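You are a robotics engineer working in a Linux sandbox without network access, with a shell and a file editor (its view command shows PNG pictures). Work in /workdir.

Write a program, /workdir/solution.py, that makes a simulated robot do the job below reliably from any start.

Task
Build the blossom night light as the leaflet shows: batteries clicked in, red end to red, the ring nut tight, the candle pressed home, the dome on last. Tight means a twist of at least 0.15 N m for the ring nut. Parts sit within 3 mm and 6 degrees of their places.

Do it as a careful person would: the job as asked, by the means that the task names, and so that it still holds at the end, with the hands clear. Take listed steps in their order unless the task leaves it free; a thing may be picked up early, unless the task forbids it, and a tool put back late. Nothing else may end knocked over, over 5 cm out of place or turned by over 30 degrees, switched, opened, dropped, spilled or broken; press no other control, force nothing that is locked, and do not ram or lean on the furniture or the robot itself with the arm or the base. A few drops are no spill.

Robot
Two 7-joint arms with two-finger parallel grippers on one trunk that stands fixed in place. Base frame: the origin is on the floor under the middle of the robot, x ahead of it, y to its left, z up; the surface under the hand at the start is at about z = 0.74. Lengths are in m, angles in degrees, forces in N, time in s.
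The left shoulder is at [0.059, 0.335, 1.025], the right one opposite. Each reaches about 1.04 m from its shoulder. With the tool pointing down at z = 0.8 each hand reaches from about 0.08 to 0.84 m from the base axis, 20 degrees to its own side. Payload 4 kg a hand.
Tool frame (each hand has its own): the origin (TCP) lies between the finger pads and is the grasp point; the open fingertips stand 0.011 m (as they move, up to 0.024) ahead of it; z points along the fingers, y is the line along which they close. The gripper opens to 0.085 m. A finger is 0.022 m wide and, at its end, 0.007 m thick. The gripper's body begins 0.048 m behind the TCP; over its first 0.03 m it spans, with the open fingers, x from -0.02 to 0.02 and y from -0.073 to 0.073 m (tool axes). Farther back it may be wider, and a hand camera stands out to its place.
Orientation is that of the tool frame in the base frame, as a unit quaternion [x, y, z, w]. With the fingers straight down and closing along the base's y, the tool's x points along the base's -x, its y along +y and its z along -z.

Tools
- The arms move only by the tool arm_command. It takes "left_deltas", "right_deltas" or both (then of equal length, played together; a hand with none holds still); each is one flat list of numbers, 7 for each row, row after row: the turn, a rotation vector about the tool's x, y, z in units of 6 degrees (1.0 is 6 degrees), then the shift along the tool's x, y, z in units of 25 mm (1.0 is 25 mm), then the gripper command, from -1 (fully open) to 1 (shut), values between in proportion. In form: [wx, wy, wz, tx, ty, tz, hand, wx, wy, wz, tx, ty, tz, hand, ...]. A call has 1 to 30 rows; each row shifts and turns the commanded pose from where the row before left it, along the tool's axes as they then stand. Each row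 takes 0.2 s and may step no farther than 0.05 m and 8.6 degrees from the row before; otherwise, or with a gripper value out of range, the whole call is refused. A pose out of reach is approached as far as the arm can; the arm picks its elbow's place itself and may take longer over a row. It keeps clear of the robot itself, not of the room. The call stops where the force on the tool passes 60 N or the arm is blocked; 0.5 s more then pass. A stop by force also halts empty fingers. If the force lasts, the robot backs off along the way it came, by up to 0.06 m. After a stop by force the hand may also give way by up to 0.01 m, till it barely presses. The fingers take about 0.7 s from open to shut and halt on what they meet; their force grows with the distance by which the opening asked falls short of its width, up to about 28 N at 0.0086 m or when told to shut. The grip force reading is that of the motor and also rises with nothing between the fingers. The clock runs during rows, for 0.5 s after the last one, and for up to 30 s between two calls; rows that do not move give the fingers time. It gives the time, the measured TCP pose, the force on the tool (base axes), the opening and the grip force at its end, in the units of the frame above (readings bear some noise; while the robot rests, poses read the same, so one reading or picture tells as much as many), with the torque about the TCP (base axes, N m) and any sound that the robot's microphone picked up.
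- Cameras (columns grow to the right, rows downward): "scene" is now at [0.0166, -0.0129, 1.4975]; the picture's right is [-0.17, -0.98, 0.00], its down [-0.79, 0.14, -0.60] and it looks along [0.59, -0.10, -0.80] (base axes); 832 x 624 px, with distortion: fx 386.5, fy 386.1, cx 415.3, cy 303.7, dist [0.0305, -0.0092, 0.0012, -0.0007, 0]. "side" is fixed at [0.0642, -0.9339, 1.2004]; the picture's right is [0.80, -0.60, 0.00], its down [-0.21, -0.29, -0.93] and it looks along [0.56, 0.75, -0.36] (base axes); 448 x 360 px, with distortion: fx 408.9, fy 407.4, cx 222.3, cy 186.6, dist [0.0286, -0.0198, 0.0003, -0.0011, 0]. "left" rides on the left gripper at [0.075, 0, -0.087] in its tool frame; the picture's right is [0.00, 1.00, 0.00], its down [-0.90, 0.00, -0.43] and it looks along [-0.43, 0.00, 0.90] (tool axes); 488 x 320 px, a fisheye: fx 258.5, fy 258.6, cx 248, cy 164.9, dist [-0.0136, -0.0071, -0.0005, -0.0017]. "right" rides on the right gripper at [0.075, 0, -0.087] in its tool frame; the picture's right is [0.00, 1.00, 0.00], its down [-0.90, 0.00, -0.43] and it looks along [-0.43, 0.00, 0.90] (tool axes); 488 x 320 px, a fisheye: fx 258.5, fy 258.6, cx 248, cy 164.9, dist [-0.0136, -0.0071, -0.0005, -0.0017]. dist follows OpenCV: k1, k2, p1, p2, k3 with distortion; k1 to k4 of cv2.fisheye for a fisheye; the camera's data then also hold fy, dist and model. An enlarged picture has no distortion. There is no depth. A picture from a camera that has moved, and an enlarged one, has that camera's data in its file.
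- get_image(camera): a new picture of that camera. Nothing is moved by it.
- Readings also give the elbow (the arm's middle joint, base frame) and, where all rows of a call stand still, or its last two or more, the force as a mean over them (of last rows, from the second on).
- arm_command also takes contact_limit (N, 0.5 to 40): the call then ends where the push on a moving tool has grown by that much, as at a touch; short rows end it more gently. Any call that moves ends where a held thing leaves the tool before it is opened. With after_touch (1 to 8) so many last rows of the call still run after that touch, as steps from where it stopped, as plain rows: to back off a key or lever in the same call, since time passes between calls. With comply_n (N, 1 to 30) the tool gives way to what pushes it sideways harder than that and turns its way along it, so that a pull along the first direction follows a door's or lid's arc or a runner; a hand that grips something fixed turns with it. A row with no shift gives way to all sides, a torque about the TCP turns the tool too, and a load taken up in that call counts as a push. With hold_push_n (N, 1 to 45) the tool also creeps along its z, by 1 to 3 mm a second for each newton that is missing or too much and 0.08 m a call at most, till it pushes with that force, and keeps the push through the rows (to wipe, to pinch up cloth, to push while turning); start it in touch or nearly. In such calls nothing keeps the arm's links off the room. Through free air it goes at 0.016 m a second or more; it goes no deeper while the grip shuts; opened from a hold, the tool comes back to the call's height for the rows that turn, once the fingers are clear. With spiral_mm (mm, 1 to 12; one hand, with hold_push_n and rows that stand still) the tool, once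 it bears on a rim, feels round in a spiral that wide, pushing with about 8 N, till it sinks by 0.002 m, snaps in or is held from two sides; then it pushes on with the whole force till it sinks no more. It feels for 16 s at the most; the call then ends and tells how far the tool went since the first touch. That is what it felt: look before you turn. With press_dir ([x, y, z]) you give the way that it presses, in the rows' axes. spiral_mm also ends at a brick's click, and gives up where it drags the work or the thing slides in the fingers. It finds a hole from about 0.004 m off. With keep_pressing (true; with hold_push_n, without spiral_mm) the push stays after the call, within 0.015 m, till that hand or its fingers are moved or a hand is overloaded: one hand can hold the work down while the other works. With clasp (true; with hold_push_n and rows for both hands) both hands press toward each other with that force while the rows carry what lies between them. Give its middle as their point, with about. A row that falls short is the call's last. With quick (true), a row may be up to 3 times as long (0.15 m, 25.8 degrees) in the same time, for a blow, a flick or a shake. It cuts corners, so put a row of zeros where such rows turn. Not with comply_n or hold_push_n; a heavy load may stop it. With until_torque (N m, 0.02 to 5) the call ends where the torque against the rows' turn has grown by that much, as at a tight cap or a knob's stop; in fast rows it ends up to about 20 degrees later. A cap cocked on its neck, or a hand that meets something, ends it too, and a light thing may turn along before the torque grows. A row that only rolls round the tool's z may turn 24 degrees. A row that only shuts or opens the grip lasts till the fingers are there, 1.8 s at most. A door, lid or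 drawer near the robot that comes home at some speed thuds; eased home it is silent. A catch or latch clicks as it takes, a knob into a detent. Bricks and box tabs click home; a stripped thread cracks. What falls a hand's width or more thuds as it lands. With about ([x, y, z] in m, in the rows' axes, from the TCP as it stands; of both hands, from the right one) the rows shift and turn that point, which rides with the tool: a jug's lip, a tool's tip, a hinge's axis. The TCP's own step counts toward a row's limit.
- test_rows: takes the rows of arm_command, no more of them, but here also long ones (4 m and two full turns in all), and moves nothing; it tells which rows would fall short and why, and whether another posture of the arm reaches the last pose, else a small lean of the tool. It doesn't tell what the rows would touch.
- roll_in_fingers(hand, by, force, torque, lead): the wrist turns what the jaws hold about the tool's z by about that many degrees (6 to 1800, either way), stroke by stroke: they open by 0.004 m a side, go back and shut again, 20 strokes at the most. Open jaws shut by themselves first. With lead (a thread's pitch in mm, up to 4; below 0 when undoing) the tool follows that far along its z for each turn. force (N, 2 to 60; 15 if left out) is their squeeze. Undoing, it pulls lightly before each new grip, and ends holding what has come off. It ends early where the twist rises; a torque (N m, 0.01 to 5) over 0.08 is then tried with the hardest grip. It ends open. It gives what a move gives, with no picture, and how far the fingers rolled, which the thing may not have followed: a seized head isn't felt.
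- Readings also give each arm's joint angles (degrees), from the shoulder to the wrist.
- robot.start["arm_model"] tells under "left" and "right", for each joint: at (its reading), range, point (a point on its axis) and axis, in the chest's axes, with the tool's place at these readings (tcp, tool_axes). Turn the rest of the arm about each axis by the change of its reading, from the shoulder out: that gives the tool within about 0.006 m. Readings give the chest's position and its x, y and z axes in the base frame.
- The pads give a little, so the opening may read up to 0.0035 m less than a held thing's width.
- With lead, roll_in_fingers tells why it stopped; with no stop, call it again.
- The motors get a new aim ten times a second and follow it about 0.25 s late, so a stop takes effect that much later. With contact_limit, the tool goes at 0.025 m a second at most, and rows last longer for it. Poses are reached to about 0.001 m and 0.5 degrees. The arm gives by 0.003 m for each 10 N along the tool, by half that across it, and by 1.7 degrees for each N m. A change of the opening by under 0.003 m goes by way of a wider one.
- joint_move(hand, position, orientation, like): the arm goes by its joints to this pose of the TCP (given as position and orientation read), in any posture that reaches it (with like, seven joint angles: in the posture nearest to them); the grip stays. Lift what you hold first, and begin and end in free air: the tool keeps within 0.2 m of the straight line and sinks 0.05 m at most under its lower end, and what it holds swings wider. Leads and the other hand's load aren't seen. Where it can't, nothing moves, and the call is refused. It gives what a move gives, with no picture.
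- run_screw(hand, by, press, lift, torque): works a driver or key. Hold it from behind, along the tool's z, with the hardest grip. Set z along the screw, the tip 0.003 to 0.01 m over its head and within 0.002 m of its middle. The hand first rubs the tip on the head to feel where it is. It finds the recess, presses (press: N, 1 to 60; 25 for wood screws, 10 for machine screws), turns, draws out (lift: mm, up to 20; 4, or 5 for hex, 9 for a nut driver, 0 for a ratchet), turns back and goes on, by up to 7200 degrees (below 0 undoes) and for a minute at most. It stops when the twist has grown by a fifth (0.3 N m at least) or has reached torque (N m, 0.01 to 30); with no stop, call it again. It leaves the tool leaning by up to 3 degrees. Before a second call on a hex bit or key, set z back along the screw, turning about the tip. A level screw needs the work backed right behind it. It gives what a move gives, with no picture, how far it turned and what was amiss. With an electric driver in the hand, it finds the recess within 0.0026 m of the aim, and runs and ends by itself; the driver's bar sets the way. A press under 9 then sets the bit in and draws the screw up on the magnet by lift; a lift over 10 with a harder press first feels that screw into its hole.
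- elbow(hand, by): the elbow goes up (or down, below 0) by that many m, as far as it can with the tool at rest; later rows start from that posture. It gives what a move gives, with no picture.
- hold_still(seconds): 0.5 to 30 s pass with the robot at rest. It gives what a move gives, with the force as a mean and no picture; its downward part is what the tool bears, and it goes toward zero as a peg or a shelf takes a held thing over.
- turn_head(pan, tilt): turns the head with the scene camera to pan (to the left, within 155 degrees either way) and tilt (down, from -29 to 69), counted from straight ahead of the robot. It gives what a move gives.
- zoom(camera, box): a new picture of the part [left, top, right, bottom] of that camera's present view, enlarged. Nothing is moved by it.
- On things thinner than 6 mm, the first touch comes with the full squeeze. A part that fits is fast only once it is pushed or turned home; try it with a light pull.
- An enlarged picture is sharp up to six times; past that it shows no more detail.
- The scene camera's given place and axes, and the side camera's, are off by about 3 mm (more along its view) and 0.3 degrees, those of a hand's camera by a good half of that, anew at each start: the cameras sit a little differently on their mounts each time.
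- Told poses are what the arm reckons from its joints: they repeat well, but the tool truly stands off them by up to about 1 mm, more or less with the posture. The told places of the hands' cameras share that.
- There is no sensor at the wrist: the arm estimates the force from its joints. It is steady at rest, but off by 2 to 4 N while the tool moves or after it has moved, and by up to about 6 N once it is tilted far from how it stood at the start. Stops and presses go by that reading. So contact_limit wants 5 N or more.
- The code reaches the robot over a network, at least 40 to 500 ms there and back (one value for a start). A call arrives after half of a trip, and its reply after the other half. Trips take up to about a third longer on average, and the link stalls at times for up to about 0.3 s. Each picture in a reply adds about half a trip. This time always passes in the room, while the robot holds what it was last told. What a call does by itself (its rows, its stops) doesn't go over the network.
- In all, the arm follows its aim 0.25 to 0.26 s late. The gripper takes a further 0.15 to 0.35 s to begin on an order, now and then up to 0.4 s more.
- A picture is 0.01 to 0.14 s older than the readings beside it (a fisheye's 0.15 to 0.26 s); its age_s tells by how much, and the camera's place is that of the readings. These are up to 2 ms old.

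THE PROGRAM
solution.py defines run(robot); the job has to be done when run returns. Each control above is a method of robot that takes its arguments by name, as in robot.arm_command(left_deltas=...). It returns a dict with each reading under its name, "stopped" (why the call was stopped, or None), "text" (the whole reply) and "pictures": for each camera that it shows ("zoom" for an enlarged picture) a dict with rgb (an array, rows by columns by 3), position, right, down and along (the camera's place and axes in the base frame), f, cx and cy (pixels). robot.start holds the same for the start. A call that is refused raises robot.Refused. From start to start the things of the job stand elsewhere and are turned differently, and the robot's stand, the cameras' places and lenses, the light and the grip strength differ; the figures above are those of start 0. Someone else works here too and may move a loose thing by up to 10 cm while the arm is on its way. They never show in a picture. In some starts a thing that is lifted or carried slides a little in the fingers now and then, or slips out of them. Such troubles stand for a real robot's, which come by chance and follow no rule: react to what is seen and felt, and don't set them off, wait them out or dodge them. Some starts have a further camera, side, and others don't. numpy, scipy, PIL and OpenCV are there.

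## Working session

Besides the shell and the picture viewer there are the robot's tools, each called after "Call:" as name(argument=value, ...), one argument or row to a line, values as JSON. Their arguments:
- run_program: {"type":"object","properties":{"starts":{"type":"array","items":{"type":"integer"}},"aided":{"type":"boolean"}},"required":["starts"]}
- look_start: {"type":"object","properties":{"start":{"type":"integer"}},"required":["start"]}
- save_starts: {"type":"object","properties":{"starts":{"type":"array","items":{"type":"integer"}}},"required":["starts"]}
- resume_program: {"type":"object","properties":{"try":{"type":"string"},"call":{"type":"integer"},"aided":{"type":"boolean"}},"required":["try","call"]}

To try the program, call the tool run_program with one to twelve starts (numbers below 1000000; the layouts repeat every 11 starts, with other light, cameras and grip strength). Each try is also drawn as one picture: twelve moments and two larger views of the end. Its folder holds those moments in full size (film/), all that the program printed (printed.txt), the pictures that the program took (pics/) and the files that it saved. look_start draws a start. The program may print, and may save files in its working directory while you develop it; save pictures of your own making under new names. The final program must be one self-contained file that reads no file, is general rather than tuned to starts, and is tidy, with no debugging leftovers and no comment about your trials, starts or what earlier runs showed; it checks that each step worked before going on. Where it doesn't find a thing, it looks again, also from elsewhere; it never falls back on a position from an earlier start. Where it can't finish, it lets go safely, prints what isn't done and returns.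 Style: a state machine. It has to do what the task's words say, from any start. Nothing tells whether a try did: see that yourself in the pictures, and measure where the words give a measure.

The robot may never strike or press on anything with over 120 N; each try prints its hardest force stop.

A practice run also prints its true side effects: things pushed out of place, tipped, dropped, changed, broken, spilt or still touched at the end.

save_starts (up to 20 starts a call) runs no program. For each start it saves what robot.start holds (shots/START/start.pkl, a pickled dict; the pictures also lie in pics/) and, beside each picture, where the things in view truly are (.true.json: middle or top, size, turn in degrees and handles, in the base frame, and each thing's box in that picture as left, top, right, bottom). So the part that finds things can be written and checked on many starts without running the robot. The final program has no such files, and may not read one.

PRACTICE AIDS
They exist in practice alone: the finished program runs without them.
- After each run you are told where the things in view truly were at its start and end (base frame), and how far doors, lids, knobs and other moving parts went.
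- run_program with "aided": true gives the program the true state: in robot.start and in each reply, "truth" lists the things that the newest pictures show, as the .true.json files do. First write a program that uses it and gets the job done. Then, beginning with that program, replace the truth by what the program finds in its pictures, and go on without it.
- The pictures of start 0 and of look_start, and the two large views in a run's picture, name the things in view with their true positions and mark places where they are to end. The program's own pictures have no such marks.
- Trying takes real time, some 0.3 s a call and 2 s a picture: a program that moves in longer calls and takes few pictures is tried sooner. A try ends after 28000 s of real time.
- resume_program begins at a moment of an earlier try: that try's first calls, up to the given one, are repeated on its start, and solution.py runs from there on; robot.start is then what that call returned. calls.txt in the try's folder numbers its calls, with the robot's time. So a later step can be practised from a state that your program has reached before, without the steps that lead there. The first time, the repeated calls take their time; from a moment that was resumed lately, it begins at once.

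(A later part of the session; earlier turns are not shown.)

```bash
cd /workdir; cat src/f_robot.py src/h_bench.py
```

```text
# -------------------------------------------------------------------------------------------- arms and cameras

class Hitch(Exception):
    """A step did not go as planned."""


class Impasse(Exception):
    """A step failed in a way that trying again cannot mend."""


class Camera:
    """One camera with its colour balance and the correction of its place on its mount."""

    def __init__(self, robot, name, picture, mount=lambda: Pose(np.zeros(3)), hides=list):
        self.robot, self.name, self.mount, self.hides = robot, name, mount, hides
        self.fisheye = picture.get('model') == 'fisheye'
        self.error = Pose(np.zeros(3))
        self.nominal = View(picture['rgb'], mount().inverse() @ self.told(picture), picture['f'],
                            [picture['cx'], picture['cy']])
        self.balance = np.ones(3, np.float32)

    @staticmethod
    def told(picture):
        axes = np.column_stack([picture[axis] for axis in ('right', 'down', 'along')])
        return Pose(np.array(picture['position'], float), Rotation.from_matrix(axes).as_matrix())

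    def balance_on(self, views, spots):
        """Takes the commonest pale tint that the views show at spots of the table for grey, from these views on."""
        samples = []
        for view in views:
            columns, rows = view.project(spots[view.shows(spots)]).astype(int).T
            samples += list(blur(view.rgb, 2)[rows, columns][~view.outline(view.hidden, 8)[rows, columns]])
        tints = np.array([sample / sample[1] for sample in samples
                          if max(0.15, 0.7 * sample.max()) < sample.min() and max(sample * self.balance) < 0.96])
        if len(tints) > 20:
            commonest = max(tints[::5], key=lambda tint: np.sum(np.abs(tints - tint).max(1) < 0.012))
            tint = tints[np.abs(tints - commonest).max(1) < 0.02].mean(0)
            self.balance *= tint
            for view in views:
                view.rgb /= tint

    def pixels(self, points):
        """About where points are in the camera's whole picture."""
        local = (self.mount() @ self.nominal.pose).inverse()(points)
        off_axis = np.maximum(np.hypot(local[..., :1], local[..., 1:2]), 1e-9)
        angle = np.arctan2(off_axis, local[..., 2:])
        spread = angle if self.fisheye else np.tan(np.minimum(angle, 1.5))
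        return self.nominal.centre + self.nominal.focal * spread * local[..., :2] / off_axis

    def look(self, point, radius):
        """An enlarged picture of the surroundings of a point."""
        width, height = self.nominal.size
        half = self.nominal.focal * np.arctan2(radius, norm(point - (self.mount() @ self.nominal.pose).p))
        half = np.minimum(vec(half * (1 if self.fisheye else width / height), half), (width / 2, height / 2))
        middle = np.clip(self.pixels(point), half, (width, height) - half)
        box = [int(edge) for edge in (*(middle - half), *(middle + half))]
        picture = self.robot.zoom(camera=self.name, box=box)['pictures']['zoom']
        rgb = np.maximum(picture['rgb'], 1).astype(np.float32) / 255 / self.balance
        view = View(rgb, self.told(picture), picture['f'], [picture['cx'], picture['cy']])
        view.mount, view.told, view.hidden = self.mount(), view.pose, self.hides()
        view.pose = self.corrected(view, self.error)
        return view

    def corrected(self, view, error):
        frame = view.mount @ self.nominal.pose
        return frame @ error @ frame.inverse() @ view.told

    def calibrate(self, sightings, target=None):
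        """Finds the mount's error from (view, points, pixels) triples. With a target, the points are in its frame
        and its place on the table is found as well and returned."""
        def unpack(values):
            error = Pose(values[:3] * 2 * MM, cv2.Rodrigues(np.radians(values[3:6] * 0.25))[0])
            place = target.turned(turn(Z, values[8])) + flat(values[6:8] * 5 * MM) if target else Pose(np.zeros(3))
            return error, place

        def misfit(values):
            error, place = unpack(values)
            errors = [values]
            for view, points, pixels in sightings:
                view.pose = self.corrected(view, error)
                scale = norm(place(points).mean(0) - view.pose.p) / view.focal / (0.3 * MM)
                errors.append((view.project(place(points)) - pixels).ravel() * scale)
            return np.concatenate(errors)

        values = optimize.least_squares(misfit, np.zeros(9), loss='soft_l1').x
        if np.median(np.abs(misfit(values)[9:])) > 4 or np.abs(values[:6]).max() > 8:
            raise Hitch(f'the pictures of the {self.name} camera do not agree')
        self.error, place = unpack(values)
        return place


class Arm:
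    """One arm: where it can go, and moving it there."""

    ROLL_LIMIT = 150
    EASY_POSTURE = (-40, 25, 0, 85, 0, 70, 0)

    def __init__(self, robot, name, readings):
        self.robot, self.name, self.readings = robot, name, readings
        self.side = 1 if name == 'left' else -1
        model = robot.start['arm_model'][name]
        joints = np.array(model['point'])
        self.shoulder = robot.start['chest position'] + joints[1] @ np.array(robot.start['chest axes'])
        self.upper, self.fore = norm(joints[3] - joints[1]), norm(joints[5] - joints[3])
        self.hand = norm(model['tcp'] - joints[5])
        self.asked = 0.085
        self.held = None
        self.sounds = ''
        self.snags = []  # tool poses at which something went wrong
        picture = robot.start.get('pictures', {}).get(name) or robot.get_image(camera=name)['pictures'][name]
        self.camera = Camera(robot, name, picture, lambda: self.pose, lambda: self.fingers)

    @property
    def pose(self):
        return Pose(np.array(self.readings[self.name + '_position']),
                    Rotation.from_quat(self.readings[self.name + '_orientation']).as_matrix())

    @property
    def opening(self):
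        return self.readings[self.name + '_opening']

    @property
    def roll(self):
        return self.side * self.readings[self.name + '_joint angles'][6]

    @property
    def tangled(self):
        """Whether the upper arm has swung past the vertical or the wrist has flipped, which winds up the joints."""
        swivel, lean, *_, wrist, _ = self.readings[self.name + '_joint angles']
        return abs(swivel) > 110 or lean < 0 or wrist < 0

    @property
    def fingers(self):
        return [self.pose(piece) for piece in finger_pieces(self.opening + (2 * MM if self.held else 0))]

    @property
    def load(self):
        return hull_of(self.held.kind, self.pose @ self.held.pose) if self.held else []

    @property
    def load_has_slid(self):
        return abs(self.opening - self.held.closed) > 0.4 * MM

    def slack(self, pose):
        """How much farther the wrist could be from the shoulder."""
        return self.upper + self.fore - norm(pose.p - pose.axis * self.hand - self.shoulder)

    def forearm(self, pose):
        span = pose.p - pose.axis * self.hand - self.shoulder
        length = min(norm(span), self.upper + self.fore - MM)
        along = (self.upper ** 2 - self.fore ** 2 + length ** 2) / (2 * length)
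        outward = turn(span, -20 * self.side) @ unit(cross(cross(span, Z), span))
        return unit(unit(span) * (length - along) - outward * np.sqrt(max(self.upper ** 2 - along ** 2, 0)))

    def roll_at(self, pose):
        """About the angle of the last joint at a pose, counted about the tool's z."""
        return wrap(90 - heading(cross(pose.axis, self.forearm(pose)) @ pose.R))

    def comfort(self, pose):
        """A cost for standing at a pose, or None where the arm cannot."""
        slack, wrist = self.slack(pose), flat(pose.p - pose.axis * self.hand)
        near_body = wrist[0] < 0.15 or norm(wrist - vec(0.19, -0.37 * self.side, 0)) < 0.25
        if near_body or not 6 * MM < slack < 0.45:
            return None
        forearm, roll = self.forearm(pose), abs(self.roll_at(pose))
        bent_down = cross(forearm, pose.axis) @ cross(Z, forearm) > 0
        if roll > self.ROLL_LIMIT or not bent_down or not 28 < between(forearm, pose.axis) < 110:
            return None
        return max(0, 1 - slack / 0.025) + max(0, roll - 120) / 40

    def pulled_in(self, pose):
        """The pose, drawn level toward the shoulder or with the wrist unbent as far as is needed to reach it."""
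        for _ in range(60):
            forearm = self.forearm(pose)
            if self.slack(pose) < 8 * MM:
                pose = pose + unit(flat(self.shoulder - pose.p + pose.axis * self.hand)) * 5 * MM
            elif between(forearm, pose.axis) > 113:
                pose = pose.turned(turn(cross(pose.axis, forearm), 1))
            else:
                break
        return pose

    @contextlib.contextmanager
    def trying(self, tool):
        """Notes a tool pose as one to avoid if the work there goes wrong."""
        try:
            yield
        except Hitch:
            self.snags.append(tool)
            raise

    def command(self, poses, **options):
        """Moves the tool through poses, one row each. Returns why it stopped early, or None."""
        options = {name: value for name, value in options.items() if value}
        grip = float(np.clip(1 - 2 * self.asked / 0.085, -1, 1))
        steps = [a.inverse() @ b for a, b in zip([self.pose] + poses, poses)]
        rows = [[*np.degrees(cv2.Rodrigues(step.R)[0].ravel()) / 6, *step.p / 0.025, grip] for step in steps]
        for first in range(0, len(rows), 30):
            deltas = {self.name + '_deltas': [float(value) for row in rows[first:first + 30] for value in row]}
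            reply = self.robot.arm_command(**deltas, **options)
            self.readings.update(reply)
            self.sounds += ' '.join(line for line in reply['text'].split('\n') if 'heard' in line)
            if self.held and (self.opening < self.held.width - 8 * MM or 'left the tool' in reply['text']):
                lost, self.held = self.held, None
                raise Hitch(f'the {lost.kind} left the fingers')
            if reply['stopped'] or 'out of reach' in reply['text']:
                return reply['stopped'] or 'out of reach'
        return None

    def line(self, start, end, step):
        """Rows along a straight line."""
        spin = cv2.Rodrigues(end.R @ start.R.T)[0].ravel()
        count = max(1, int(np.ceil(max(norm(end.p - start.p) / step, np.degrees(norm(spin)) / 8))))
        return [start.turned(cv2.Rodrigues(spin * k)[0]) + (end.p - start.p) * k
                for k in np.arange(1, count + 1) / count]

    def rolling(self, start, angle, step=23.0, advance=0.0):
        """Rows that roll the tool about its own z."""
        count = int(np.ceil(abs(angle) / step))
        return [start.turned(turn(start.axis, angle * k)) + start.axis * advance * k
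                for k in np.arange(1, count + 1) / max(count, 1)]

    def sweep(self, start, end, step):
        """Rows from one pose to another that roll the way round which the last joint allows."""
        def base(k):
            return start.turned(turn(cross(start.axis, end.axis) + 1e-9, k * lean)) + (end.p - start.p) * k

        lean = between(start.axis, end.axis)
        drift = np.unwrap(np.radians([self.roll_at(base(k)) for k in np.linspace(0, 1, 8)]))
        arrival = self.roll + np.degrees(drift[-1] - drift[0])
        spin = heading(end.R[:, 0] @ base(1).R)
        spin += 360 * round((self.roll_at(end) - arrival - spin) / 360)
        count = max(1, int(np.ceil(max(norm(end.p - start.p) / step, lean / 6))))
        during = np.clip(spin, *vec(-1, 1) * count * np.sqrt(8.2 ** 2 - (lean / count) ** 2))
        before = spin - during if abs(self.roll) > abs(self.roll_at(end)) else 0
        rows = self.rolling(start, before)
        rows += [base(k).turned(turn(base(k).axis, before + during * k)) for k in np.arange(1, count + 1) / count]
        return rows + self.rolling(rows[-1], spin - during - before)

    def travel(self, target, room):
        """Goes to a pose over the top of whatever is in the way."""
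        start = self.pose
        points = np.vstack([outside(round(opening, 3)) for opening in {max(self.asked, self.opening), self.opening}])
        if self.held:
            points = np.vstack([points] + pieces_of(self.held.kind, self.held.pose))
        wanted = 8 * MM + min(0.25 * norm(flat(target.p - start.p)), 17 * MM)
        for height in np.arange(max(start.p[2], target.p[2]), 1.25, 0.015):
            rise, fall = (self.pulled_in(Pose(level(pose.p, height), pose.R)) for pose in (start, target))
            route = self.sweep(rise, fall, 0.035 if self.held else 0.048)
            if all(room.clearance(pose(points)) > wanted for pose in [rise] + route):
                break
        else:
            raise Hitch('no free way for the hand')
        rows = route if rise.is_near(start, 0.1 * MM, 0.05) else self.line(start, rise, 0.025) + [rise] + route
        if not fall.is_near(target, 0.1 * MM, 0.05):
            rows += [fall] + self.line(fall, target, 0.025)
        stopped = self.command(rows)
        if not stopped and not self.pose.is_near(target, 2.5 * MM, 2):
            stopped = self.move(target)
        if stopped or not self.pose.is_near(target, 4 * MM, 4):
            raise Hitch(f'the {self.name} arm did not get where it was sent ({stopped})')

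    def untangle(self, target):
        if self.pose.p[2] < 1:
            self.move(self.pulled_in(self.pose + Z * (1.02 - self.pose.p[2])))
        self.readings.update(self.robot.joint_move(
            hand=self.name, position=target.p.tolist(), orientation=Rotation.from_matrix(target.R).as_quat().tolist(),
            like=list(self.EASY_POSTURE)))

    def clear_sight(self, eye, point):
        """Raises the elbow if it is in the way of a camera's sight of a point."""
        if norm(cross(self.readings[self.name + '_elbow'] - eye, unit(point - eye))) < 0.11:
            self.readings.update(self.robot.elbow(hand=self.name, by=0.06))

    def move(self, target, step=0.02, **options):
        return self.command(self.line(self.pose, target, step), **options)

    def shift(self, offset, step=0.02, **options):
        return self.move(self.pose + offset, step, **options)

    def lift(self, height):
        """Goes straight up, gently at first, and inward only where the reach demands it."""
        clear = self.pose + Z * min(height, 0.02)
        rows = self.line(self.pose, clear, 0.007)
        if height > 0.02:
            rows += self.line(clear, self.pulled_in(self.pose + Z * height), 0.02)
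        if self.command(rows):
            raise Hitch(f'the {self.name} hand could not rise')

    def grip(self, opening):
        self.asked = opening
        self.command([self.pose])

    def release(self, extra=7 * MM):
        self.held = None
        self.grip(min(self.opening + extra, 0.085))

    def press(self, force, spiral=0):
        """Pushes straight down, feeling round for a hole if a spiral's width is given."""
< truncated lines 300-377 >
...    pose = Pose(pose.p, tool_rotation(heading(point - arm.shoulder)))
        return self.free_pose(arm, pose)

    def nearest_arm(self, point):
        return min(self.arms, key=lambda arm: norm(flat(point - arm.shoulder)))

    # ---- the head camera

    def overview(self):
        """Enlarged pictures of the whole table, with the arms out of the way."""
        for arm in self.arms:
            self.park(arm)
        return [self.head.look(vec(x, y, TABLE), 0.21) for x in (0.76, 0.4) for y in (0.38, -0.42, -0.02)]

    def survey(self, views=None):
        """Finds everything afresh."""
        overhead = stitched(views or self.overview())
        table = area = table_area(overhead)
        self.boards = find_boards(overhead, table)
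        leaflet = find_leaflet(overhead, table)
        if leaflet:
            self.boards['leaflet'] = leaflet
            area = table & ~overhead.outline(pieces_of('leaflet', leaflet))
        deck = None if 'deck' in self.fitted else find_deck(overhead, area)
        self.lamp = self.spot_lamp(overhead, area, hull_of('deck', deck) if deck else ()) or self.lamp
        if self.lamp is None:
            raise Hitch('the base is not to be seen')
        deck = deck and propped_on(self.lamp, deck, overhead.pose.p)
        dome = find_dome(overhead, table, self.lamp if self.dome_taken else None)
        self.loose = [Thing(kind, pose) for kind, pose in (('deck', deck), ('dome', dome)) if pose]
        self.adopt(overhead, table)
        bare = (overhead.mask('grey') * area > 0.5).astype(np.uint8)
        self.bare = overhead, cv2.distanceTransform(bare, cv2.DIST_L2, 3) * MM

    def adopt(self, overhead, table):
        """Adds the parts that an overhead map shows and that are still missing to the loose ones."""
        known = [thing for thing in self.loose + self.built if thing.kind != 'deck']
        if 'deck' not in self.fitted:
            known += [Thing('base marks', self.lamp), Thing('post', self.lamp)]
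        for thing in find_loose(overhead, self.fixtures, table, known, self.missing):
            parts = [other for other in self.loose + self.built if other.kind in MARKS]
            if thing.kind in self.missing and all(norm(thing.middle - other.middle) > 15 * MM for other in parts):
                self.loose.append(thing)

    def bare_spots(self, radius, step):
        """Points on the table round which the head camera saw nothing within a radius."""
        overhead, distance = self.bare
        spots = table_grid(step)
        columns, rows = overhead.project(spots).astype(int).T
        return spots[distance[rows, columns] > radius]

    def spot_lamp(self, overhead, area, hidden):
        """The lamp's pose anywhere in an overhead map, or None."""
        middle = level(find_ring(overhead, 'walnut', area, 76 * MM, 90 * MM, TABLE + RIM_TOP), TABLE)
        if any(thing.kind in PICKS for thing in self.built):
            return self.read_lamp(overhead, upright(middle, self.lamp.yaw), 30, hidden)
        return self.read_lamp(overhead, upright(middle), 180, hidden)

    def read_lamp(self, view, pose, spread, hidden=()):
        """The lamp's pose near a given one, or None. With no spread, or with picks over its marks, it keeps its yaw."""
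        parts = [thing for thing in self.fitted.values() if thing.kind != 'deck']
        for _ in range(2):
            if 'deck' in self.fitted:
                covers = [piece for t in parts if t.kind != 'battery' for piece in hull_of(t.kind, pose @ t.pose)]
            else:
                covers = [piece for t in parts if spread < 90 for piece in pieces_of(t.kind, pose @ t.pose)]
                covers.append(pieces_of('post', pose)[0])
            seen, marked = locate('lamp' if 'deck' in self.fitted else 'base', [view], pose, spread, [*hidden, *covers])
            if seen and spread == 0:
                return upright(seen.p, pose.yaw)
            if seen and any(thing.kind in BLOSSOMS for thing in parts):
                rough = self.turned_to_blossoms(view, upright(seen.p, pose.yaw), spread, hidden)
                return seen if marked > 0.35 and abs(wrap(seen.yaw - rough.yaw)) < 4 else rough
            if seen and marked < 0.35 and any(thing.kind in PICKS for thing in parts):
                return upright(seen.p, pose.yaw)
            if marked < 0.3:
                return None
            if not parts or (norm(seen.p - pose.p) < 3 * MM and abs(wrap(seen.yaw - pose.yaw)) < 4):
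                break
            pose, spread = seen, 5
        return seen

    def turned_to_blossoms(self, view, pose, spread, hidden):
        """A pose of the lamp, turned within a spread if the planted blossoms then fit a picture clearly better."""
        heads = [(colour, thing.pose(points)) for thing in self.fitted.values() if thing.kind in BLOSSOMS
                 for colour, points in SHAPES[thing.kind] if colour != 'green']
        match = Match(heads, view, pose, 40 * MM, 128, hidden)
        best = max((pose.turned(turn(Z, angle)) for angle in range(-spread, spread + 1)), key=match.score)
        return best if match.score(best) > match.score(pose) + 0.15 else pose

    def glance_at_lamp(self, arm):
        """Checks with the head camera that the lamp still stands where it did. Returns whether it is to be seen."""
        overhead = self.head.look(self.lamp.p + Z * RIM_TOP, 0.2).overhead(self.lamp.p, (0.25, 0.25), MM)
        seen = self.spot_lamp(overhead, ~overhead.outline(self.board_pieces('leaflet')), arm.load)
        if seen and (norm(seen.p - self.lamp.p) > 5 * MM or abs(wrap(seen.yaw - self.lamp.yaw)) > 5):
            self.lamp = seen
        return seen is not None

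    # ---- the hand cameras

    def calibrate(self):
        """Finds how each camera sits on its mount, from the holes of the deck and of the rack."""
        self.readings.update(self.robot.turn_head(pan=-3, tilt=53))
        self.head = Camera(self.robot, 'scene', self.robot.get_image(camera='scene')['pictures']['scene'])
        views = self.overview()
        self.head.balance_on(views, table_grid(0.015))
        self.survey(views)
        targets = {kind: pose for kind, pose in self.fixtures.items() if kind in HOLES}
        if not targets:
            raise Hitch('neither the deck nor the rack is to be seen')
        measured = {}
        for arm in self.arms:
            kind = min(targets, key=lambda k: norm(targets[k].p - arm.shoulder))
            measured[kind] = self.calibrate_hand(arm, kind, targets[kind])
        views, sightings = self.overview(), []
        for (kind, pose), view in itertools.product(measured.items(), views):
            seen = view.shows(pose.p) and locate(kind, [view], targets[kind], 0, self.board_pieces('rest'))[0]
            if seen and norm(seen.p - targets[kind].p) < 4 * MM:
                shown, pixels = hole_pixels(view, seen(HOLES[kind]))
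                sightings += [(view, pose(HOLES[kind][shown]), pixels)] if shown else []
        self.head.calibrate(sightings)
        for view in views:
            view.pose = self.head.corrected(view, self.head.error)
        self.survey(views)

    def calibrate_hand(self, arm, kind, pose):
        """Calibrates a hand's camera on three views of the deck or the rack, whose pose it returns."""
        views, sightings = [], []
        for angle in (-110, 0, 110):
            self.go(arm, self.viewpoint(arm, pose.p, 0.15, heading(pose.p - arm.shoulder) + angle))
            views.append(arm.camera.look(pose.p, 0.13))
        arm.camera.balance_on(views, self.bare_spots(0.02, 0.008))
        for view in views:
            seen, _ = locate(kind, [view], pose, 5, self.board_pieces('rest'))
            shown, pixels = hole_pixels(view, seen(HOLES[kind])) if seen else ([], None)
            if not shown:
                raise Hitch(f'the holes of the {kind} are not to be seen')
            sightings.append((view, HOLES[kind][shown], pixels))
        return arm.camera.calibrate(sightings, seen)

    def two_views(self, arm, hover, point, radius):
        """Pictures of a point from a pose and, before that, with the camera rolled round to one side."""
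        views = []
        for pose in (hover.turned(turn(hover.axis, -70 if arm.roll_at(hover) > 0 else 70)), hover):
            self.go(arm, self.free_pose(arm, pose))
            views.append(arm.camera.look(point, radius))
        return views

    def measure(self, arm, thing, hover):
        """Updates a loose thing's pose from close by."""
        size, higher = {'deck': (0.13, 0.04), 'dome': (0.13, 0.04)}.get(thing.kind, (0.06, 0))
        arm.asked = 0.085
        views = self.two_views(arm, hover + Z * higher, thing.pose(Z * GRIPS[thing.kind][0] * MM * 0.8), size)
        if thing.kind == 'deck':
            pose, score = measure_deck(views, thing.pose, pieces_of('post', self.lamp))
        elif thing.kind == 'dome':
            pose, score = measure_dome(views, thing.pose)
        else:
            built = [other for other in self.built if other.kind in MARKS]
            for chosen in (views, views[1:], views[:1]):
                pose, score = measure_loose(thing, chosen, self.fixtures, built)
                if score > 0.6:
                    break
        if score < 0.4:
            raise Hitch(f'the {thing.kind} is not where it was')
        thing.pose, thing.measured = pose, True

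    def measure_from_above(self, thing):
        arm, grip = self.nearest_arm(thing.middle), thing.pose(Z * GRIPS[thing.kind][0] * MM)
        self.measure(arm, thing, self.viewpoint(arm, grip, 0.08, heading(grip - arm.shoulder)))

    def watch_lamp(self, arm, spread=10):
        """Updates the lamp's pose with a hand's camera from where the hand is. Returns the picture."""
        view = arm.camera.look(self.lamp.p + Z * 0.04, 0.11)
        seen = self.read_lamp(view, self.lamp, spread, arm.load)
        if seen is None:
            raise Hitch('the lamp is not where it was')
        self.lamp = seen
        return view

    def watch_rack(self, arm, hole):
        """Updates the rack's pose with a hand's camera, if that sees enough of it."""
        view = arm.camera.look(hole, 0.09)
        hidden = [piece for thing in self.loose if thing.kind in MARKS for piece in hull_of(thing.kind, thing.pose)]
        pose, marked = locate('rack', [view], self.boards['rack'], 0, hidden + arm.load + self.board_pieces('rest'))
        if marked > 0.3:
            self.boards['rack'] = pose

    def watch_load(self, arm, since):
        """Updates the pose of the part in a hand's fingers, which it may have changed since it was 'gripped',
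        'carried', 'pushed' against something or 'sighted'. Returns the picture if that shows the part."""
        grasp, tool = arm.held, arm.pose
        pose, pivot = tool @ grasp.pose, tool(grasp.point)
        large = grasp.kind in ('deck', 'dome')
        corners = np.vstack(arm.load)
        view = arm.camera.look((corners.min(0) + corners.max(0)) / 2 - Z * 0.01, 0.12 if large else 0.05)
        if grasp.kind == 'dome':
            expected = pose(Z * 2 * MM)
            rim, share = find_dome_rim(view, expected)
            if share > 0.4:
                pose = pose.turned(swing(expected - pivot, rim - pivot), expected) + (rim - expected)
                grasp.pose = tool.inverse() @ pose
            return view
        across, closing, _ = tool.R.T
        if since != 'gripped':
            pitch, roll = {'carried': (3, 5 if arm.load_has_slid else 0.7), 'pushed': (6, 4)}.get(since, (0.3, 0.3))
            sinking = Z * (2 - 1.7 * grasp.blindness) * MM
            freedoms = shifts(across * MM, closing * 0.4 * MM, sinking) + turns(closing * pitch, across * roll)
        elif grasp.kind in PICKS and pose.tilt < 30:
            freedoms, pivot = sliding(0.4 * MM) + turns(X * 2, Y * 2), pose.p
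        else:
            freedoms = shifts(cross(closing, Z) * 2 * MM, closing * 0.4 * MM) + turns(closing / 2, across / 2, Z)
        if grasp.kind in ('leaf', 'deck'):
            freedoms += turns(pose.axis * 20)
        behind = [thing for thing in self.loose + self.built if thing.kind in MARKS] + [Thing('post', self.lamp)]
        matches = [Match(kind, view, pose, pixels=200 if large else 128, behind=behind)
                   for kind in [grasp.kind] + ['deck marks'] * (grasp.kind == 'deck')]
        before = np.mean([match.score(pose) for match in matches])
        pose, score = fit(matches, pose, freedoms, pivot)
        if score > max(before + 0.08, 0.4) or (score > 0.75 and (grasp.kind != 'candle' or since == 'sighted')):
            grasp.pose = tool.inverse() @ pose
        return view if score > 0.4 else None

    def sight_axis(self, arm):
        """Finds which way a held pick or candle points by showing it to the head camera from two sides, as the hand's
        own camera looks nearly along it."""
        grasp, eye = arm.held, self.head.nominal.pose.p
        behind = min(self.bare_spots(0.03, 0.02), key=lambda spot: norm(spot - vec(0.7, 0, TABLE)))
        spot, planes = behind + 0.27 * (eye - behind), []
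        for side in sorted((-60, 60), key=lambda side: abs(wrap(side - heading(arm.pose.R[:, 0])))):
            rotation = tool_rotation(heading(spot - eye) + side)
            if grasp.pose.axis[0] < 0:
                rotation = swing(rotation @ grasp.pose.axis, Z) @ rotation
            self.go(arm, self.free_pose(arm, Pose(spot - rotation @ grasp.pose.p, rotation)))
            arm.clear_sight(eye, spot)
            part = arm.pose @ grasp.pose
            sight = unit(part(Z * 0.025) - eye)
            match = Match(grasp.kind, self.head.look(part(Z * 0.025), 0.08), part, pixels=128, hidden=arm.fingers,
                          behind=[thing for thing in self.loose + self.built if thing.kind in MARKS])
            freedoms = shifts(*match.view.pose.R.T[:2] * 4 * MM) + turns(sight * 10, unit(cross(sight, part.axis)) * 3)
            seen, score = fit([match], part, freedoms, arm.pose(grasp.point), (8, 6, 4, 2, 2, 1, 1))
            planes += [cross(sight, seen.axis) @ arm.pose.R] * (score > 0.4)
        if len(planes) == 2:
            axis = cross(*planes)
            grasp.pose = grasp.pose.turned(swing(grasp.pose.axis, axis * (axis @ grasp.pose.axis)), grasp.point)

    def search(self, kinds):
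        """Looks for a part from above with the hand cameras, where the head camera cannot see it."""
        for spot in [self.lamp.p, *vec(*itertools.product((0.7, 0.4), (-0.35, -0.1, 0.15, 0.35), [TABLE]))]:
            arm = self.nearest_arm(spot)
            self.go(arm, self.viewpoint(arm, spot, 0.27, heading(spot - arm.shoulder)))
            overhead = arm.camera.look(spot, 0.25).overhead(spot, (0.25, 0.25), 0.8 * MM)
            self.adopt(overhead, table_area(overhead))
            if any(thing.kind in kinds for thing in self.loose):
                return
        raise Hitch(f'no {" or ".join(kinds)} is to be seen')
```

```bash
cd /workdir; tail -n 6 src/f_robot.py; sed -n 1,78p src/h_bench.py
```

```text
    def press(self, force, spiral=0):
        """Pushes straight down, feeling round for a hole if a spiral's width is given."""
        down = [float(value) for value in -Z @ self.pose.R]
        self.command([self.pose] * (2 if spiral else 8), hold_push_n=force, press_dir=down, spiral_mm=spiral)


# ------------------------------------------------------------------------------- knowing what is on the table

class Bench:
    """The robot and what it knows of the table: fixtures, loose parts, the lamp and what has been fitted to it."""

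    def __init__(self, robot):
        self.robot = robot
        self.readings = dict(robot.start)
        self.arms = [Arm(robot, name, self.readings) for name in ('left', 'right')]
        self.head = None
        self.boards = {}
        self.lamp = None
        self.fitted = {}
        self.loose = []
        self.bare = None
        self.dome_taken = False

    @property
    def frames(self):
        return {'lamp': self.lamp, 'rack': self.boards.get('rack'), 'room': Pose(np.zeros(3))}

    @property
    def built(self):
        return [Thing(thing.kind, self.lamp @ thing.pose) for thing in self.fitted.values()]

    @property
    def missing(self):
        kinds = [thing.kind for thing in self.loose + self.built]
        return [kind for kind, count in WANTED.items() if kinds.count(kind) < count]

    @property
    def fixtures(self):
        decks = {'deck': thing.pose for thing in self.loose + self.built if thing.kind == 'deck'}
        return {**self.boards, **decks, 'base': self.lamp}

    def board_pieces(self, kind):
        return pieces_of(kind, self.boards[kind]) if kind in self.boards else []

    def room(self, without=None):
        things = [Thing(kind, pose) for kind, pose in self.boards.items()] + [t for t in self.loose if t is not without]
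        if self.lamp:
            things += [Thing('base', self.lamp)] + [thing for thing in self.built if thing.kind != 'battery']
        return Room(things)

    def park(self, arm):
        spot = Pose(vec(0.43, 0.67 * arm.side, 1.03 if arm.held else 0.95), tool_rotation(40 * arm.side))
        if norm(arm.pose.p - spot.p) > 0.01 and not arm.tangled:
            arm.travel(spot, self.room())
        if arm.tangled:
            arm.untangle(spot + Z * (1.05 - spot.p[2]))

    def go(self, arm, pose, without=None):
        """Moves one arm to a pose once the other is out of its way."""
        self.park(self.arms[arm is self.arms[0]])
        if arm.tangled:
            self.park(arm)
        arm.travel(arm.pulled_in(pose), self.room(without))

    def free_pose(self, arm, pose):
        """The lowest pose over a given one that the open hand reaches with room round it."""
        room = self.room()
        for rise in np.arange(0, 0.3, 0.01):
            raised = arm.pulled_in(pose + Z * rise)
            if room.hand_clearance(raised, 0.085) > 12 * MM:
                return raised
        raise Hitch('no room for the hand')

    def viewpoint(self, arm, point, height, facing=None):
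        """A pose from which a hand's camera has a point in the middle of its picture."""
        if facing is None:
            facing = heading(point - arm.shoulder) if abs(arm.roll) > 120 else heading(arm.pose.R[:, 0])
        pose = arm.pulled_in(Pose(point + Z * height, tool_rotation(facing)))
        if arm.comfort(pose) is None:
            pose = Pose(pose.p, tool_rotation(heading(point - arm.shoulder)))
        return self.free_pose(arm, pose)

    def nearest_arm(self, point):
        return min(self.arms, key=lambda arm: norm(flat(point - arm.shoulder)))
```

```bash
cd /workdir; cat src/d_find.py
```

```text
# ---------------------------------------------------------------------------------------------- finding things

@dataclass(eq=False)
class Thing:
    kind: str
    pose: Pose
    score: float = 1.0
    measured: bool = False

    @property
    def lying(self):
        return self.pose.tilt > 30

    @property
    def inverted(self):
        return self.pose.tilt > 140

    @property
    def middle(self):
        return self.pose(Z * MARKS[self.kind].height) if self.kind in MARKS else self.pose.p

    @property
    def lowest(self):
        return np.vstack(pieces_of(self.kind, self.pose))[:, 2].min()


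@dataclass
class Mark:
    """The patch of colour that gives a loose part away, and how the part lies when it is on its side."""
    colour: str
    least: float
    height: float
    lean: float = 0.0


MARKS = {
    'pink': Mark('pink', 150, 46 * MM, 70), 'yellow': Mark('gold', 150, 46 * MM, 70),
    'nut': Mark('brass', 150, 6 * MM), 'battery': Mark('red', 50, 17 * MM, 90),
    'leaf': Mark('green', 150, 28 * MM, 74), 'candle': Mark('flame', 25, 72 * MM, 90),
}
WANTED = {'pink': 2, 'yellow': 2, 'nut': 1, 'battery': 2, 'leaf': 4, 'candle': 1}


def support_height(point, fixtures):
    """Height of the surface under a point."""
    for kind, half, top in (('rack', (118, 56), RACK_TOP), ('rest', (115, 37.5), REST_TOP)):
        if kind in fixtures and np.all(np.abs(fixtures[kind].inverse()(point)[:2]) < vec(*half) * MM):
            return TABLE + top
    if 'deck' in fixtures and norm(flat(point - fixtures['deck'].p)) < 75 * MM:
        return fixtures['deck'].p[2] + DECK_TOP
    if 'base' in fixtures and norm(flat(point - fixtures['base'].p)) < 90 * MM:
        return TABLE + (RIM_TOP if norm(flat(point - fixtures['base'].p)) > 61 * MM else 14 * MM)
    return TABLE


def guesses(kind, view, pixel, fixtures):
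    """Poses in which a loose part would show its mark at a pixel."""
    mark = MARKS[kind]
    points = np.vstack([points for _, points in SHAPES[kind]])
    spins = (0, 30, 60, 90) if kind == 'leaf' else (0,)
    rotations = [] if kind == 'battery' else [turn(Z, spin) for spin in spins]
    if mark.lean:
        rotations += [turn(Z, a) @ turn(Y, mark.lean) @ turn(Z, spin) for a in range(0, 360, 20) for spin in spins[::2]]
    if kind in PICKS:
        rotations += [turn(Y, 180) @ turn(Z, spin) for spin in spins]
    if kind == 'candle' and 'base' in fixtures:
        in_post = fixtures['base'] + Z * (POST_TOP - 3 * MM)
        if norm(view.at_height(pixel, in_post.p[2] + mark.height) - in_post(Z * mark.height)) < 20 * MM:
            yield in_post
    floors = {support_height(view.at_height(pixel, TABLE + h * MM), fixtures) for h in range(0, 100, 8)}
    for rotation, floor in itertools.product(rotations, floors):
        height = floor - (points @ rotation.T)[:, 2].min()
        if rotation[2, 2] > 0.99 and kind == 'candle':
            height = TABLE + SOCKET_FLOOR
        elif rotation[2, 2] > 0.99 and kind in PICKS and floor >= TABLE + RACK_TOP:
            height -= PICK_DEPTH
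        centre = rotation @ Z * mark.height
        place = view.at_height(pixel, height + centre[2]) - centre
        if len(floors) == 1 or any(support_height(place + d * 8 * MM, fixtures) == floor for d in (X, -X, Y, -Y)):
            yield Pose(place, rotation)


def resting_freedoms(kind, pose):
    if 30 < pose.tilt < 140:
        return sliding(yaw=30) + (turns(pose.axis * 60) if kind == 'leaf' else [])
    return sliding(yaw=60 if kind == 'leaf' else 0)


def identify(kind, views, overhead, pixel, fixtures, others=()):
    """The best reading of the patch of colour at a pixel of an overhead map as a part of this kind."""
    poses = list(guesses(kind, overhead, pixel, fixtures))
    if not poses:
        return Thing(kind, Pose(np.zeros(3)), 0)
    wide = [Match(kind, view, poses[0], margin=45 * MM, behind=others) for view in views]
    poses.sort(key=lambda pose: -sum(match.score(pose) for match in wide))
    found = []
    for pose in [pose for stance in range(3) for pose in [p for p in poses if round(p.tilt / 90) == stance][:2]]:
        matches = [Match(kind, view, pose, pixels=64, behind=others) for view in views]
        pivot = pose(Z * MARKS[kind].height)
        found.append(Thing(kind, *fit(matches, pose, resting_freedoms(kind, pose), pivot, (3, 2, 1, 1))))
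        if found[-1].score > 0.8:
            break
    return max(found, key=lambda thing: thing.score - 0.05 * thing.lying)


def lacks_stem(thing, view):
    """Whether a reading is that of a fallen pick whose stem does not show where it would have to."""
    return thing.kind in PICKS and thing.lying and Match(stem(25), view, thing.pose).score(thing.pose) < 0.1


def find_loose(view, fixtures, table, known, missing):
    """The loose parts of the missing kinds in an overhead map, besides the known things."""
    found = []
    skip = view.outline([piece for thing in known for piece in pieces_of(thing.kind, thing.pose)], 3) | ~table
    for alike in (('pink',), ('candle',), ('yellow', 'nut'), ('battery',), ('leaf',)):
        mark, kinds = MARKS[alike[0]], [kind for kind in alike if kind in missing]
        for _ in range(2 if kinds else 0):
            fresh = []
            for pixel in view.blobs(mark.colour, mark.least, 6000, skip):
                readings = [identify(kind, [view], view, pixel, fixtures) for kind in kinds]
                thing = max(readings, key=lambda t: t.score - 0.25 * lacks_stem(t, view))
                if thing.score > 0.42 and is_free_standing(thing, fixtures) and all(
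                        norm(thing.middle - other.middle) > 12 * MM for other in found + fresh):
                    fresh.append(thing)
            found += fresh
            skip |= view.outline([piece for thing in fresh for piece in pieces_of(thing.kind, thing.pose)], 3)
            if not fresh:
                break
    return sorted(found, key=lambda thing: -thing.score)


def measure_loose(thing, views, fixtures, built):
    """A part's pose from close views of where it was last seen, and how well it fits them."""
    mark = MARKS[thing.kind]
    overhead = views[-1].overhead(thing.middle, (0.06, 0.06), 0.4 * MM)
    skip = overhead.outline([piece for other in built for piece in hull_of(other.kind, other.pose, mark.colour)])
    pixels = sorted(overhead.blobs(mark.colour, mark.least, 9000, skip),
                    key=lambda pixel: norm(pixel - np.array(overhead.size) / 2))
    found = [identify(thing.kind, views, overhead, pixel, fixtures, built) for pixel in pixels[:3]]
    found = [t for t in found if t.score > 0.4 and is_free_standing(t, fixtures)]
    if not found:
        return thing.pose, 0
    best = max(found, key=lambda t: t.score - 6 * norm(t.middle - thing.middle))
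    matches = [Match(best.kind, view, best.pose, 8 * MM, 128, behind=built) for view in views]
    freedoms = resting_freedoms(best.kind, best.pose)
    if best.kind in PICKS and not best.lying:
        freedoms += turns(X * 3, Y * 3)
    resting = fit(matches, best.pose, freedoms, best.middle, (3, 2, 1, 1, 1))
    freedoms += shifts(Z * 5 * MM) + turns(X * 8, Y * 8)
    propped = fit(matches, resting[0], freedoms, best.middle, (3, 2, 1, 1, 1))
    gain = propped[1] - resting[1] - (0.03 if best.lying and best.kind in PICKS else 0.1)
    return propped if gain > 0 and Thing(best.kind, propped[0]).lowest > TABLE - 4 * MM else resting


def settled(thing):
    """A part as it comes to rest when it is let go: a pick's stem sinks to the table."""
    excess = thing.pose.tilt - MARKS[thing.kind].lean if thing.kind in PICKS and thing.lying else 0
    return Thing(thing.kind, thing.pose.turned(turn(cross(thing.pose.axis, Z), excess), thing.middle))


def is_free_standing(thing, fixtures):
    """False for what is only printed on the leaflet or is a fitting of the base."""
    if 'leaflet' in fixtures:
        x, y, _ = fixtures['leaflet'].inverse()(thing.pose.p)
        if x > 8 * MM and abs(y) < 210 * MM:
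            return False
    return True


def table_grid(step):
    """Points on the part of the table where things can be."""
    return vec(*itertools.product(np.arange(0.3, 0.85, step), np.arange(-0.5, 0.46, step), [TABLE]))


def table_area(view):
    """The pixels of an overhead map that show the table and what stands on it."""
    grey = cv2.morphologyEx((view.mask('grey') > 0.5).astype(np.uint8), cv2.MORPH_OPEN, np.ones((9, 9)))
    contours, _ = cv2.findContours(grey, cv2.RETR_EXTERNAL, cv2.CHAIN_APPROX_SIMPLE)
    area = np.zeros_like(grey)
    cv2.fillConvexPoly(area, cv2.convexHull(max(contours, key=cv2.contourArea)), 1)
    return area > 0


def find_leaflet(view, table):
    paper = cv2.morphologyEx((blur(view.mask('paper'), 2) > 0.6).astype(np.uint8) * table, cv2.MORPH_OPEN,
                             np.ones((13, 13)))
    contours, _ = cv2.findContours(paper, cv2.RETR_EXTERNAL, cv2.CHAIN_APPROX_NONE)
    if not contours or cv2.contourArea(cv2.convexHull(max(contours, key=cv2.contourArea))) < 20000:
        return None
    edge = np.array([view.at_height(pixel, TABLE) for pixel in max(contours, key=cv2.contourArea)[::5, 0]])
    front = edge[edge[:, 0] < edge[:, 0].min() + 50 * MM]
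    pose = upright(vec(np.median(front[:, 0]), (front[:, 1].min() + front[:, 1].max()) / 2, TABLE))
    return fit([Match('leaflet', view, pose, pixels=200)], pose, sliding(50 * MM, 20))[0]


def find_boards(view, table):
    boards = {}
    for pixel in view.blobs('pine', 8000, 60000, ~table):
        _, labels = cv2.connectedComponents((view.mask('pine') > 0.5).astype(np.uint8))
        rows, columns = np.nonzero(labels)
        label = labels[rows, columns][np.argmin(np.hypot(columns - pixel[0], rows - pixel[1]))]
        corners = cv2.boxPoints(cv2.minAreaRect(np.argwhere(labels == label)[:, ::-1].astype(np.float32)))
        corners = np.array([view.at_height(corner, TABLE + REST_TOP) for corner in corners])
        short, long = sorted((corners[1] - corners[0], corners[2] - corners[1]), key=norm)
        kind = 'rack' if norm(short) > 100 * MM else 'rest'
        pose = upright(level(corners.mean(0), TABLE), wrap(heading(long) - 90, 180) + 90)
        pose, score = fit([Match(kind, view, pose, 20 * MM, 128)], pose, sliding(yaw=10))
        if score > 0.6:
            boards.setdefault(kind, pose)
    return boards


def find_ring(view, colour, table, inner, outer, height):
    """The middle of the place in an overhead map where a colour best covers a level ring."""
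    scale = view.focal / (view.pose.p[2] - height)
    offsets = np.arange(-int(outer * scale), int(outer * scale) + 1)
    radius = np.hypot(offsets, offsets[:, None]) / scale
    cover = cv2.filter2D(view.mask(colour) * table, -1, ((radius > inner) & (radius < outer)).astype(np.float32))
    return view.at_height(cv2.minMaxLoc(cover)[3], height)


def find_deck(view, table):
    middle = find_ring(view, 'lime', table, 20 * MM, 75 * MM, TABLE + DECK_TOP)
    return locate('deck', [view], upright(level(middle, TABLE)), 180)[0]


def propped_on(base, deck, eye):
    """The deck's pose as read from an eye, raised along that sight as far as it overlaps the base."""
    for height in np.arange(0, 0.06, 0.005):
        pose = deck + (eye - deck.p) * height / (eye[2] - TABLE)
        if height >= 0.4 * (0.16 - norm(flat(pose.p - base.p))):
            break
    return pose


def locate(kind, views, pose, spread, hidden=(), propped=False):
    """The pose of the base, the lamp, the deck or the rack near a given one, or None, and how well its small marks
    show. Its outline tells where it is, and the marks tell its yaw within a spread. Unless propped, it lies level."""
    freedoms = sliding() + (shifts(Z * 20 * MM) + turns(X * 10, Y * 10)) * propped
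    for _ in range(1 + 2 * propped):
        outlines = [Match(kind, view, pose, 30 * MM, 160, hidden) for view in views]
        pose, score = fit(outlines, pose, freedoms + turns(Z * 10) * (kind == 'rack'), sigmas=(8, 8, 5, 3, 2, 1))
    if score < 0.65:
        return None, 0
    marks = [Match(kind + ' marks', view, pose, 15 * MM, 200, hidden) for view in views]
    starts = [pose.turned(turn(pose.axis, a)) for a in np.arange(-spread, spread + 1, 5)]
    pose = min(starts, key=lambda start: sum(norm(match.misfit(start, 3)) for match in marks))
    pose, _ = fit(marks + outlines * (kind != 'rack'), pose, freedoms + turns(pose.axis * 20), sigmas=(5, 3, 2, 1, 1))
    return pose, max(match.score(pose) for match in marks)


def measure_deck(views, pose, hidden):
    """The pose of the loose deck from close views, whether it lies on the table or on other things, and its score."""
    resting = locate('deck', views, upright(level(pose.p, TABLE)), 180, hidden)
    propped = locate('deck', views, pose, 180, hidden, propped=True) if resting[1] < 0.7 else resting
    return propped if propped[1] > resting[1] + 0.08 else resting


def hole_pixels(view, holes):
    """Which of the holes show as clean dark spots near where they are expected, and the pixels of their middles."""
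    found = {}
    for i, hole in enumerate(holes):
        if view.shows(hole, 12):
            spot = view.overhead(hole, (9 * MM, 9 * MM), 0.2 * MM)
            value = blur(spot.rgb.max(2), 1)
            rim = np.median(np.concatenate([value[0], value[-1], value[:, 0], value[:, -1]]))
            count, _, stats, centres = cv2.connectedComponentsWithStats((value < 0.68 * rim).astype(np.uint8))
            round_ones = [k for k in range(1, count) if 22 <= stats[k, 2:4].min() and stats[k, 2:4].max() <= 35
                          and stats[k, 4] > 0.68 * stats[k, 2] * stats[k, 3]]
            if len(round_ones) == 1 and not spot.outline(view.hidden).any():
                found[i] = view.project(spot.at_height(centres[round_ones[0]], hole[2]))
    return list(found), np.array(list(found.values())).reshape(-1, 2)


def find_dome(view, table, lamp=None):
    """The dome is a walnut knob high over a thin brass ring that lies on the bare table. Once it has been over the
    lamp, a knob near there will do."""
    on_table = view.mask('grey') + blur(view.mask('grey'), 12) > 0.4
    brass = cv2.dilate(view.mask('gold') + view.mask('cream') + view.mask('pine'), np.ones((7, 7))) * on_table
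    found = []
    for pixel in view.blobs('walnut', 400, 4000):
        pose = upright(level(view.at_height(pixel, TABLE + 143 * MM), TABLE))
        if view.shows(pose.p) and table[tuple(view.project(pose.p).astype(int)[::-1])]:
            pose, score = fit([Match('dome', view, pose, pixels=200)], pose, sliding())
            ring = view.project(pose(lathe((2, 80), sides=60))).astype(np.float32)
            found.append((score + np.mean(cv2.remap(brass, ring[:, :1], ring[:, 1:], cv2.INTER_LINEAR) > 0.5), pose))
        pose = upright(level(view.at_height(pixel, TABLE + RIM_TOP + 143 * MM), TABLE + RIM_TOP))
        if lamp and norm(flat(pose.p - lamp.p)) < 0.2:
            pose, score = fit([Match('knob', view, pose)], pose, sliding())
            found.append((score, pose))
    score, pose = max(found, key=lambda entry: entry[0], default=(0, None))
    return pose if score > 0.6 else None


def measure_dome(views, pose):
    """The dome's pose from close views of its knob, and its score. Off the table, its rim tells how it leans."""
    for freedoms in (sliding() + shifts(Z * 20 * MM), sliding() + shifts(Z * 5 * MM)):
        matches = [Match('knob', view, pose, 35 * MM, 128) for view in views]
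        pose, score = fit(matches, pose, freedoms, sigmas=(10, 6, 3, 2, 1, 1))
    if abs(pose.p[2] - TABLE) < 4 * MM:
        return fit(matches, upright(level(pose.p, TABLE)), sliding(), sigmas=(2, 1, 1))
    knob, leans = pose(Z * 143 * MM), [Z] + [Z + toward(a) * k for k in (0.13, 0.26) for a in range(0, 360, 30)]
    rim, share = max((find_dome_rim(views[-1], knob - unit(lean) * 141 * MM) for lean in leans), key=lambda r: r[1])
    return pose.turned(swing(pose.axis, knob - rim), knob) if share > 0.4 else pose, score


def find_dome_rim(view, middle):
    """The middle of the dome's thin brass rim near where it is expected, and the share of the rim that is seen. Its
    size tells its height."""
    overhead = view.overhead(middle, (0.1, 0.1), 0.4 * MM)
    red, green, blue = cv2.split(blur(overhead.rgb, 1.5))
    warmth = (red + green - 2 * blue) / np.maximum(red + green + blue, 0.1)
    angles, radii = np.arange(0, 360, 3), np.arange(64, 96, 0.4) * MM
    rays = np.array([toward(angle) for angle in angles])
    pixels = overhead.project(middle + rays[:, None] * radii[:, None]).astype(np.float32)
    ridge = cv2.morphologyEx(cv2.remap(warmth, pixels, None, cv2.INTER_LINEAR), cv2.MORPH_TOPHAT, np.ones((1, 13)))
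    found, terms = radii[ridge.argmax(1)], rays + Z
    circle = vec(0, 0, np.median(found))
    for tolerance in (8 * MM, 4 * MM, 2 * MM, MM, MM):
        on_rim = (np.abs(terms @ circle - found) < tolerance) & (ridge.max(1) > 0.02)
        circle = np.linalg.lstsq(terms[on_rim], found[on_rim], rcond=None)[0]
    if abs(circle[2] - DOME_RIM) > 12 * MM:
        return middle, 0
    return view.pose.p + (middle + flat(circle) - view.pose.p) * DOME_RIM / circle[2], on_rim.mean()
```

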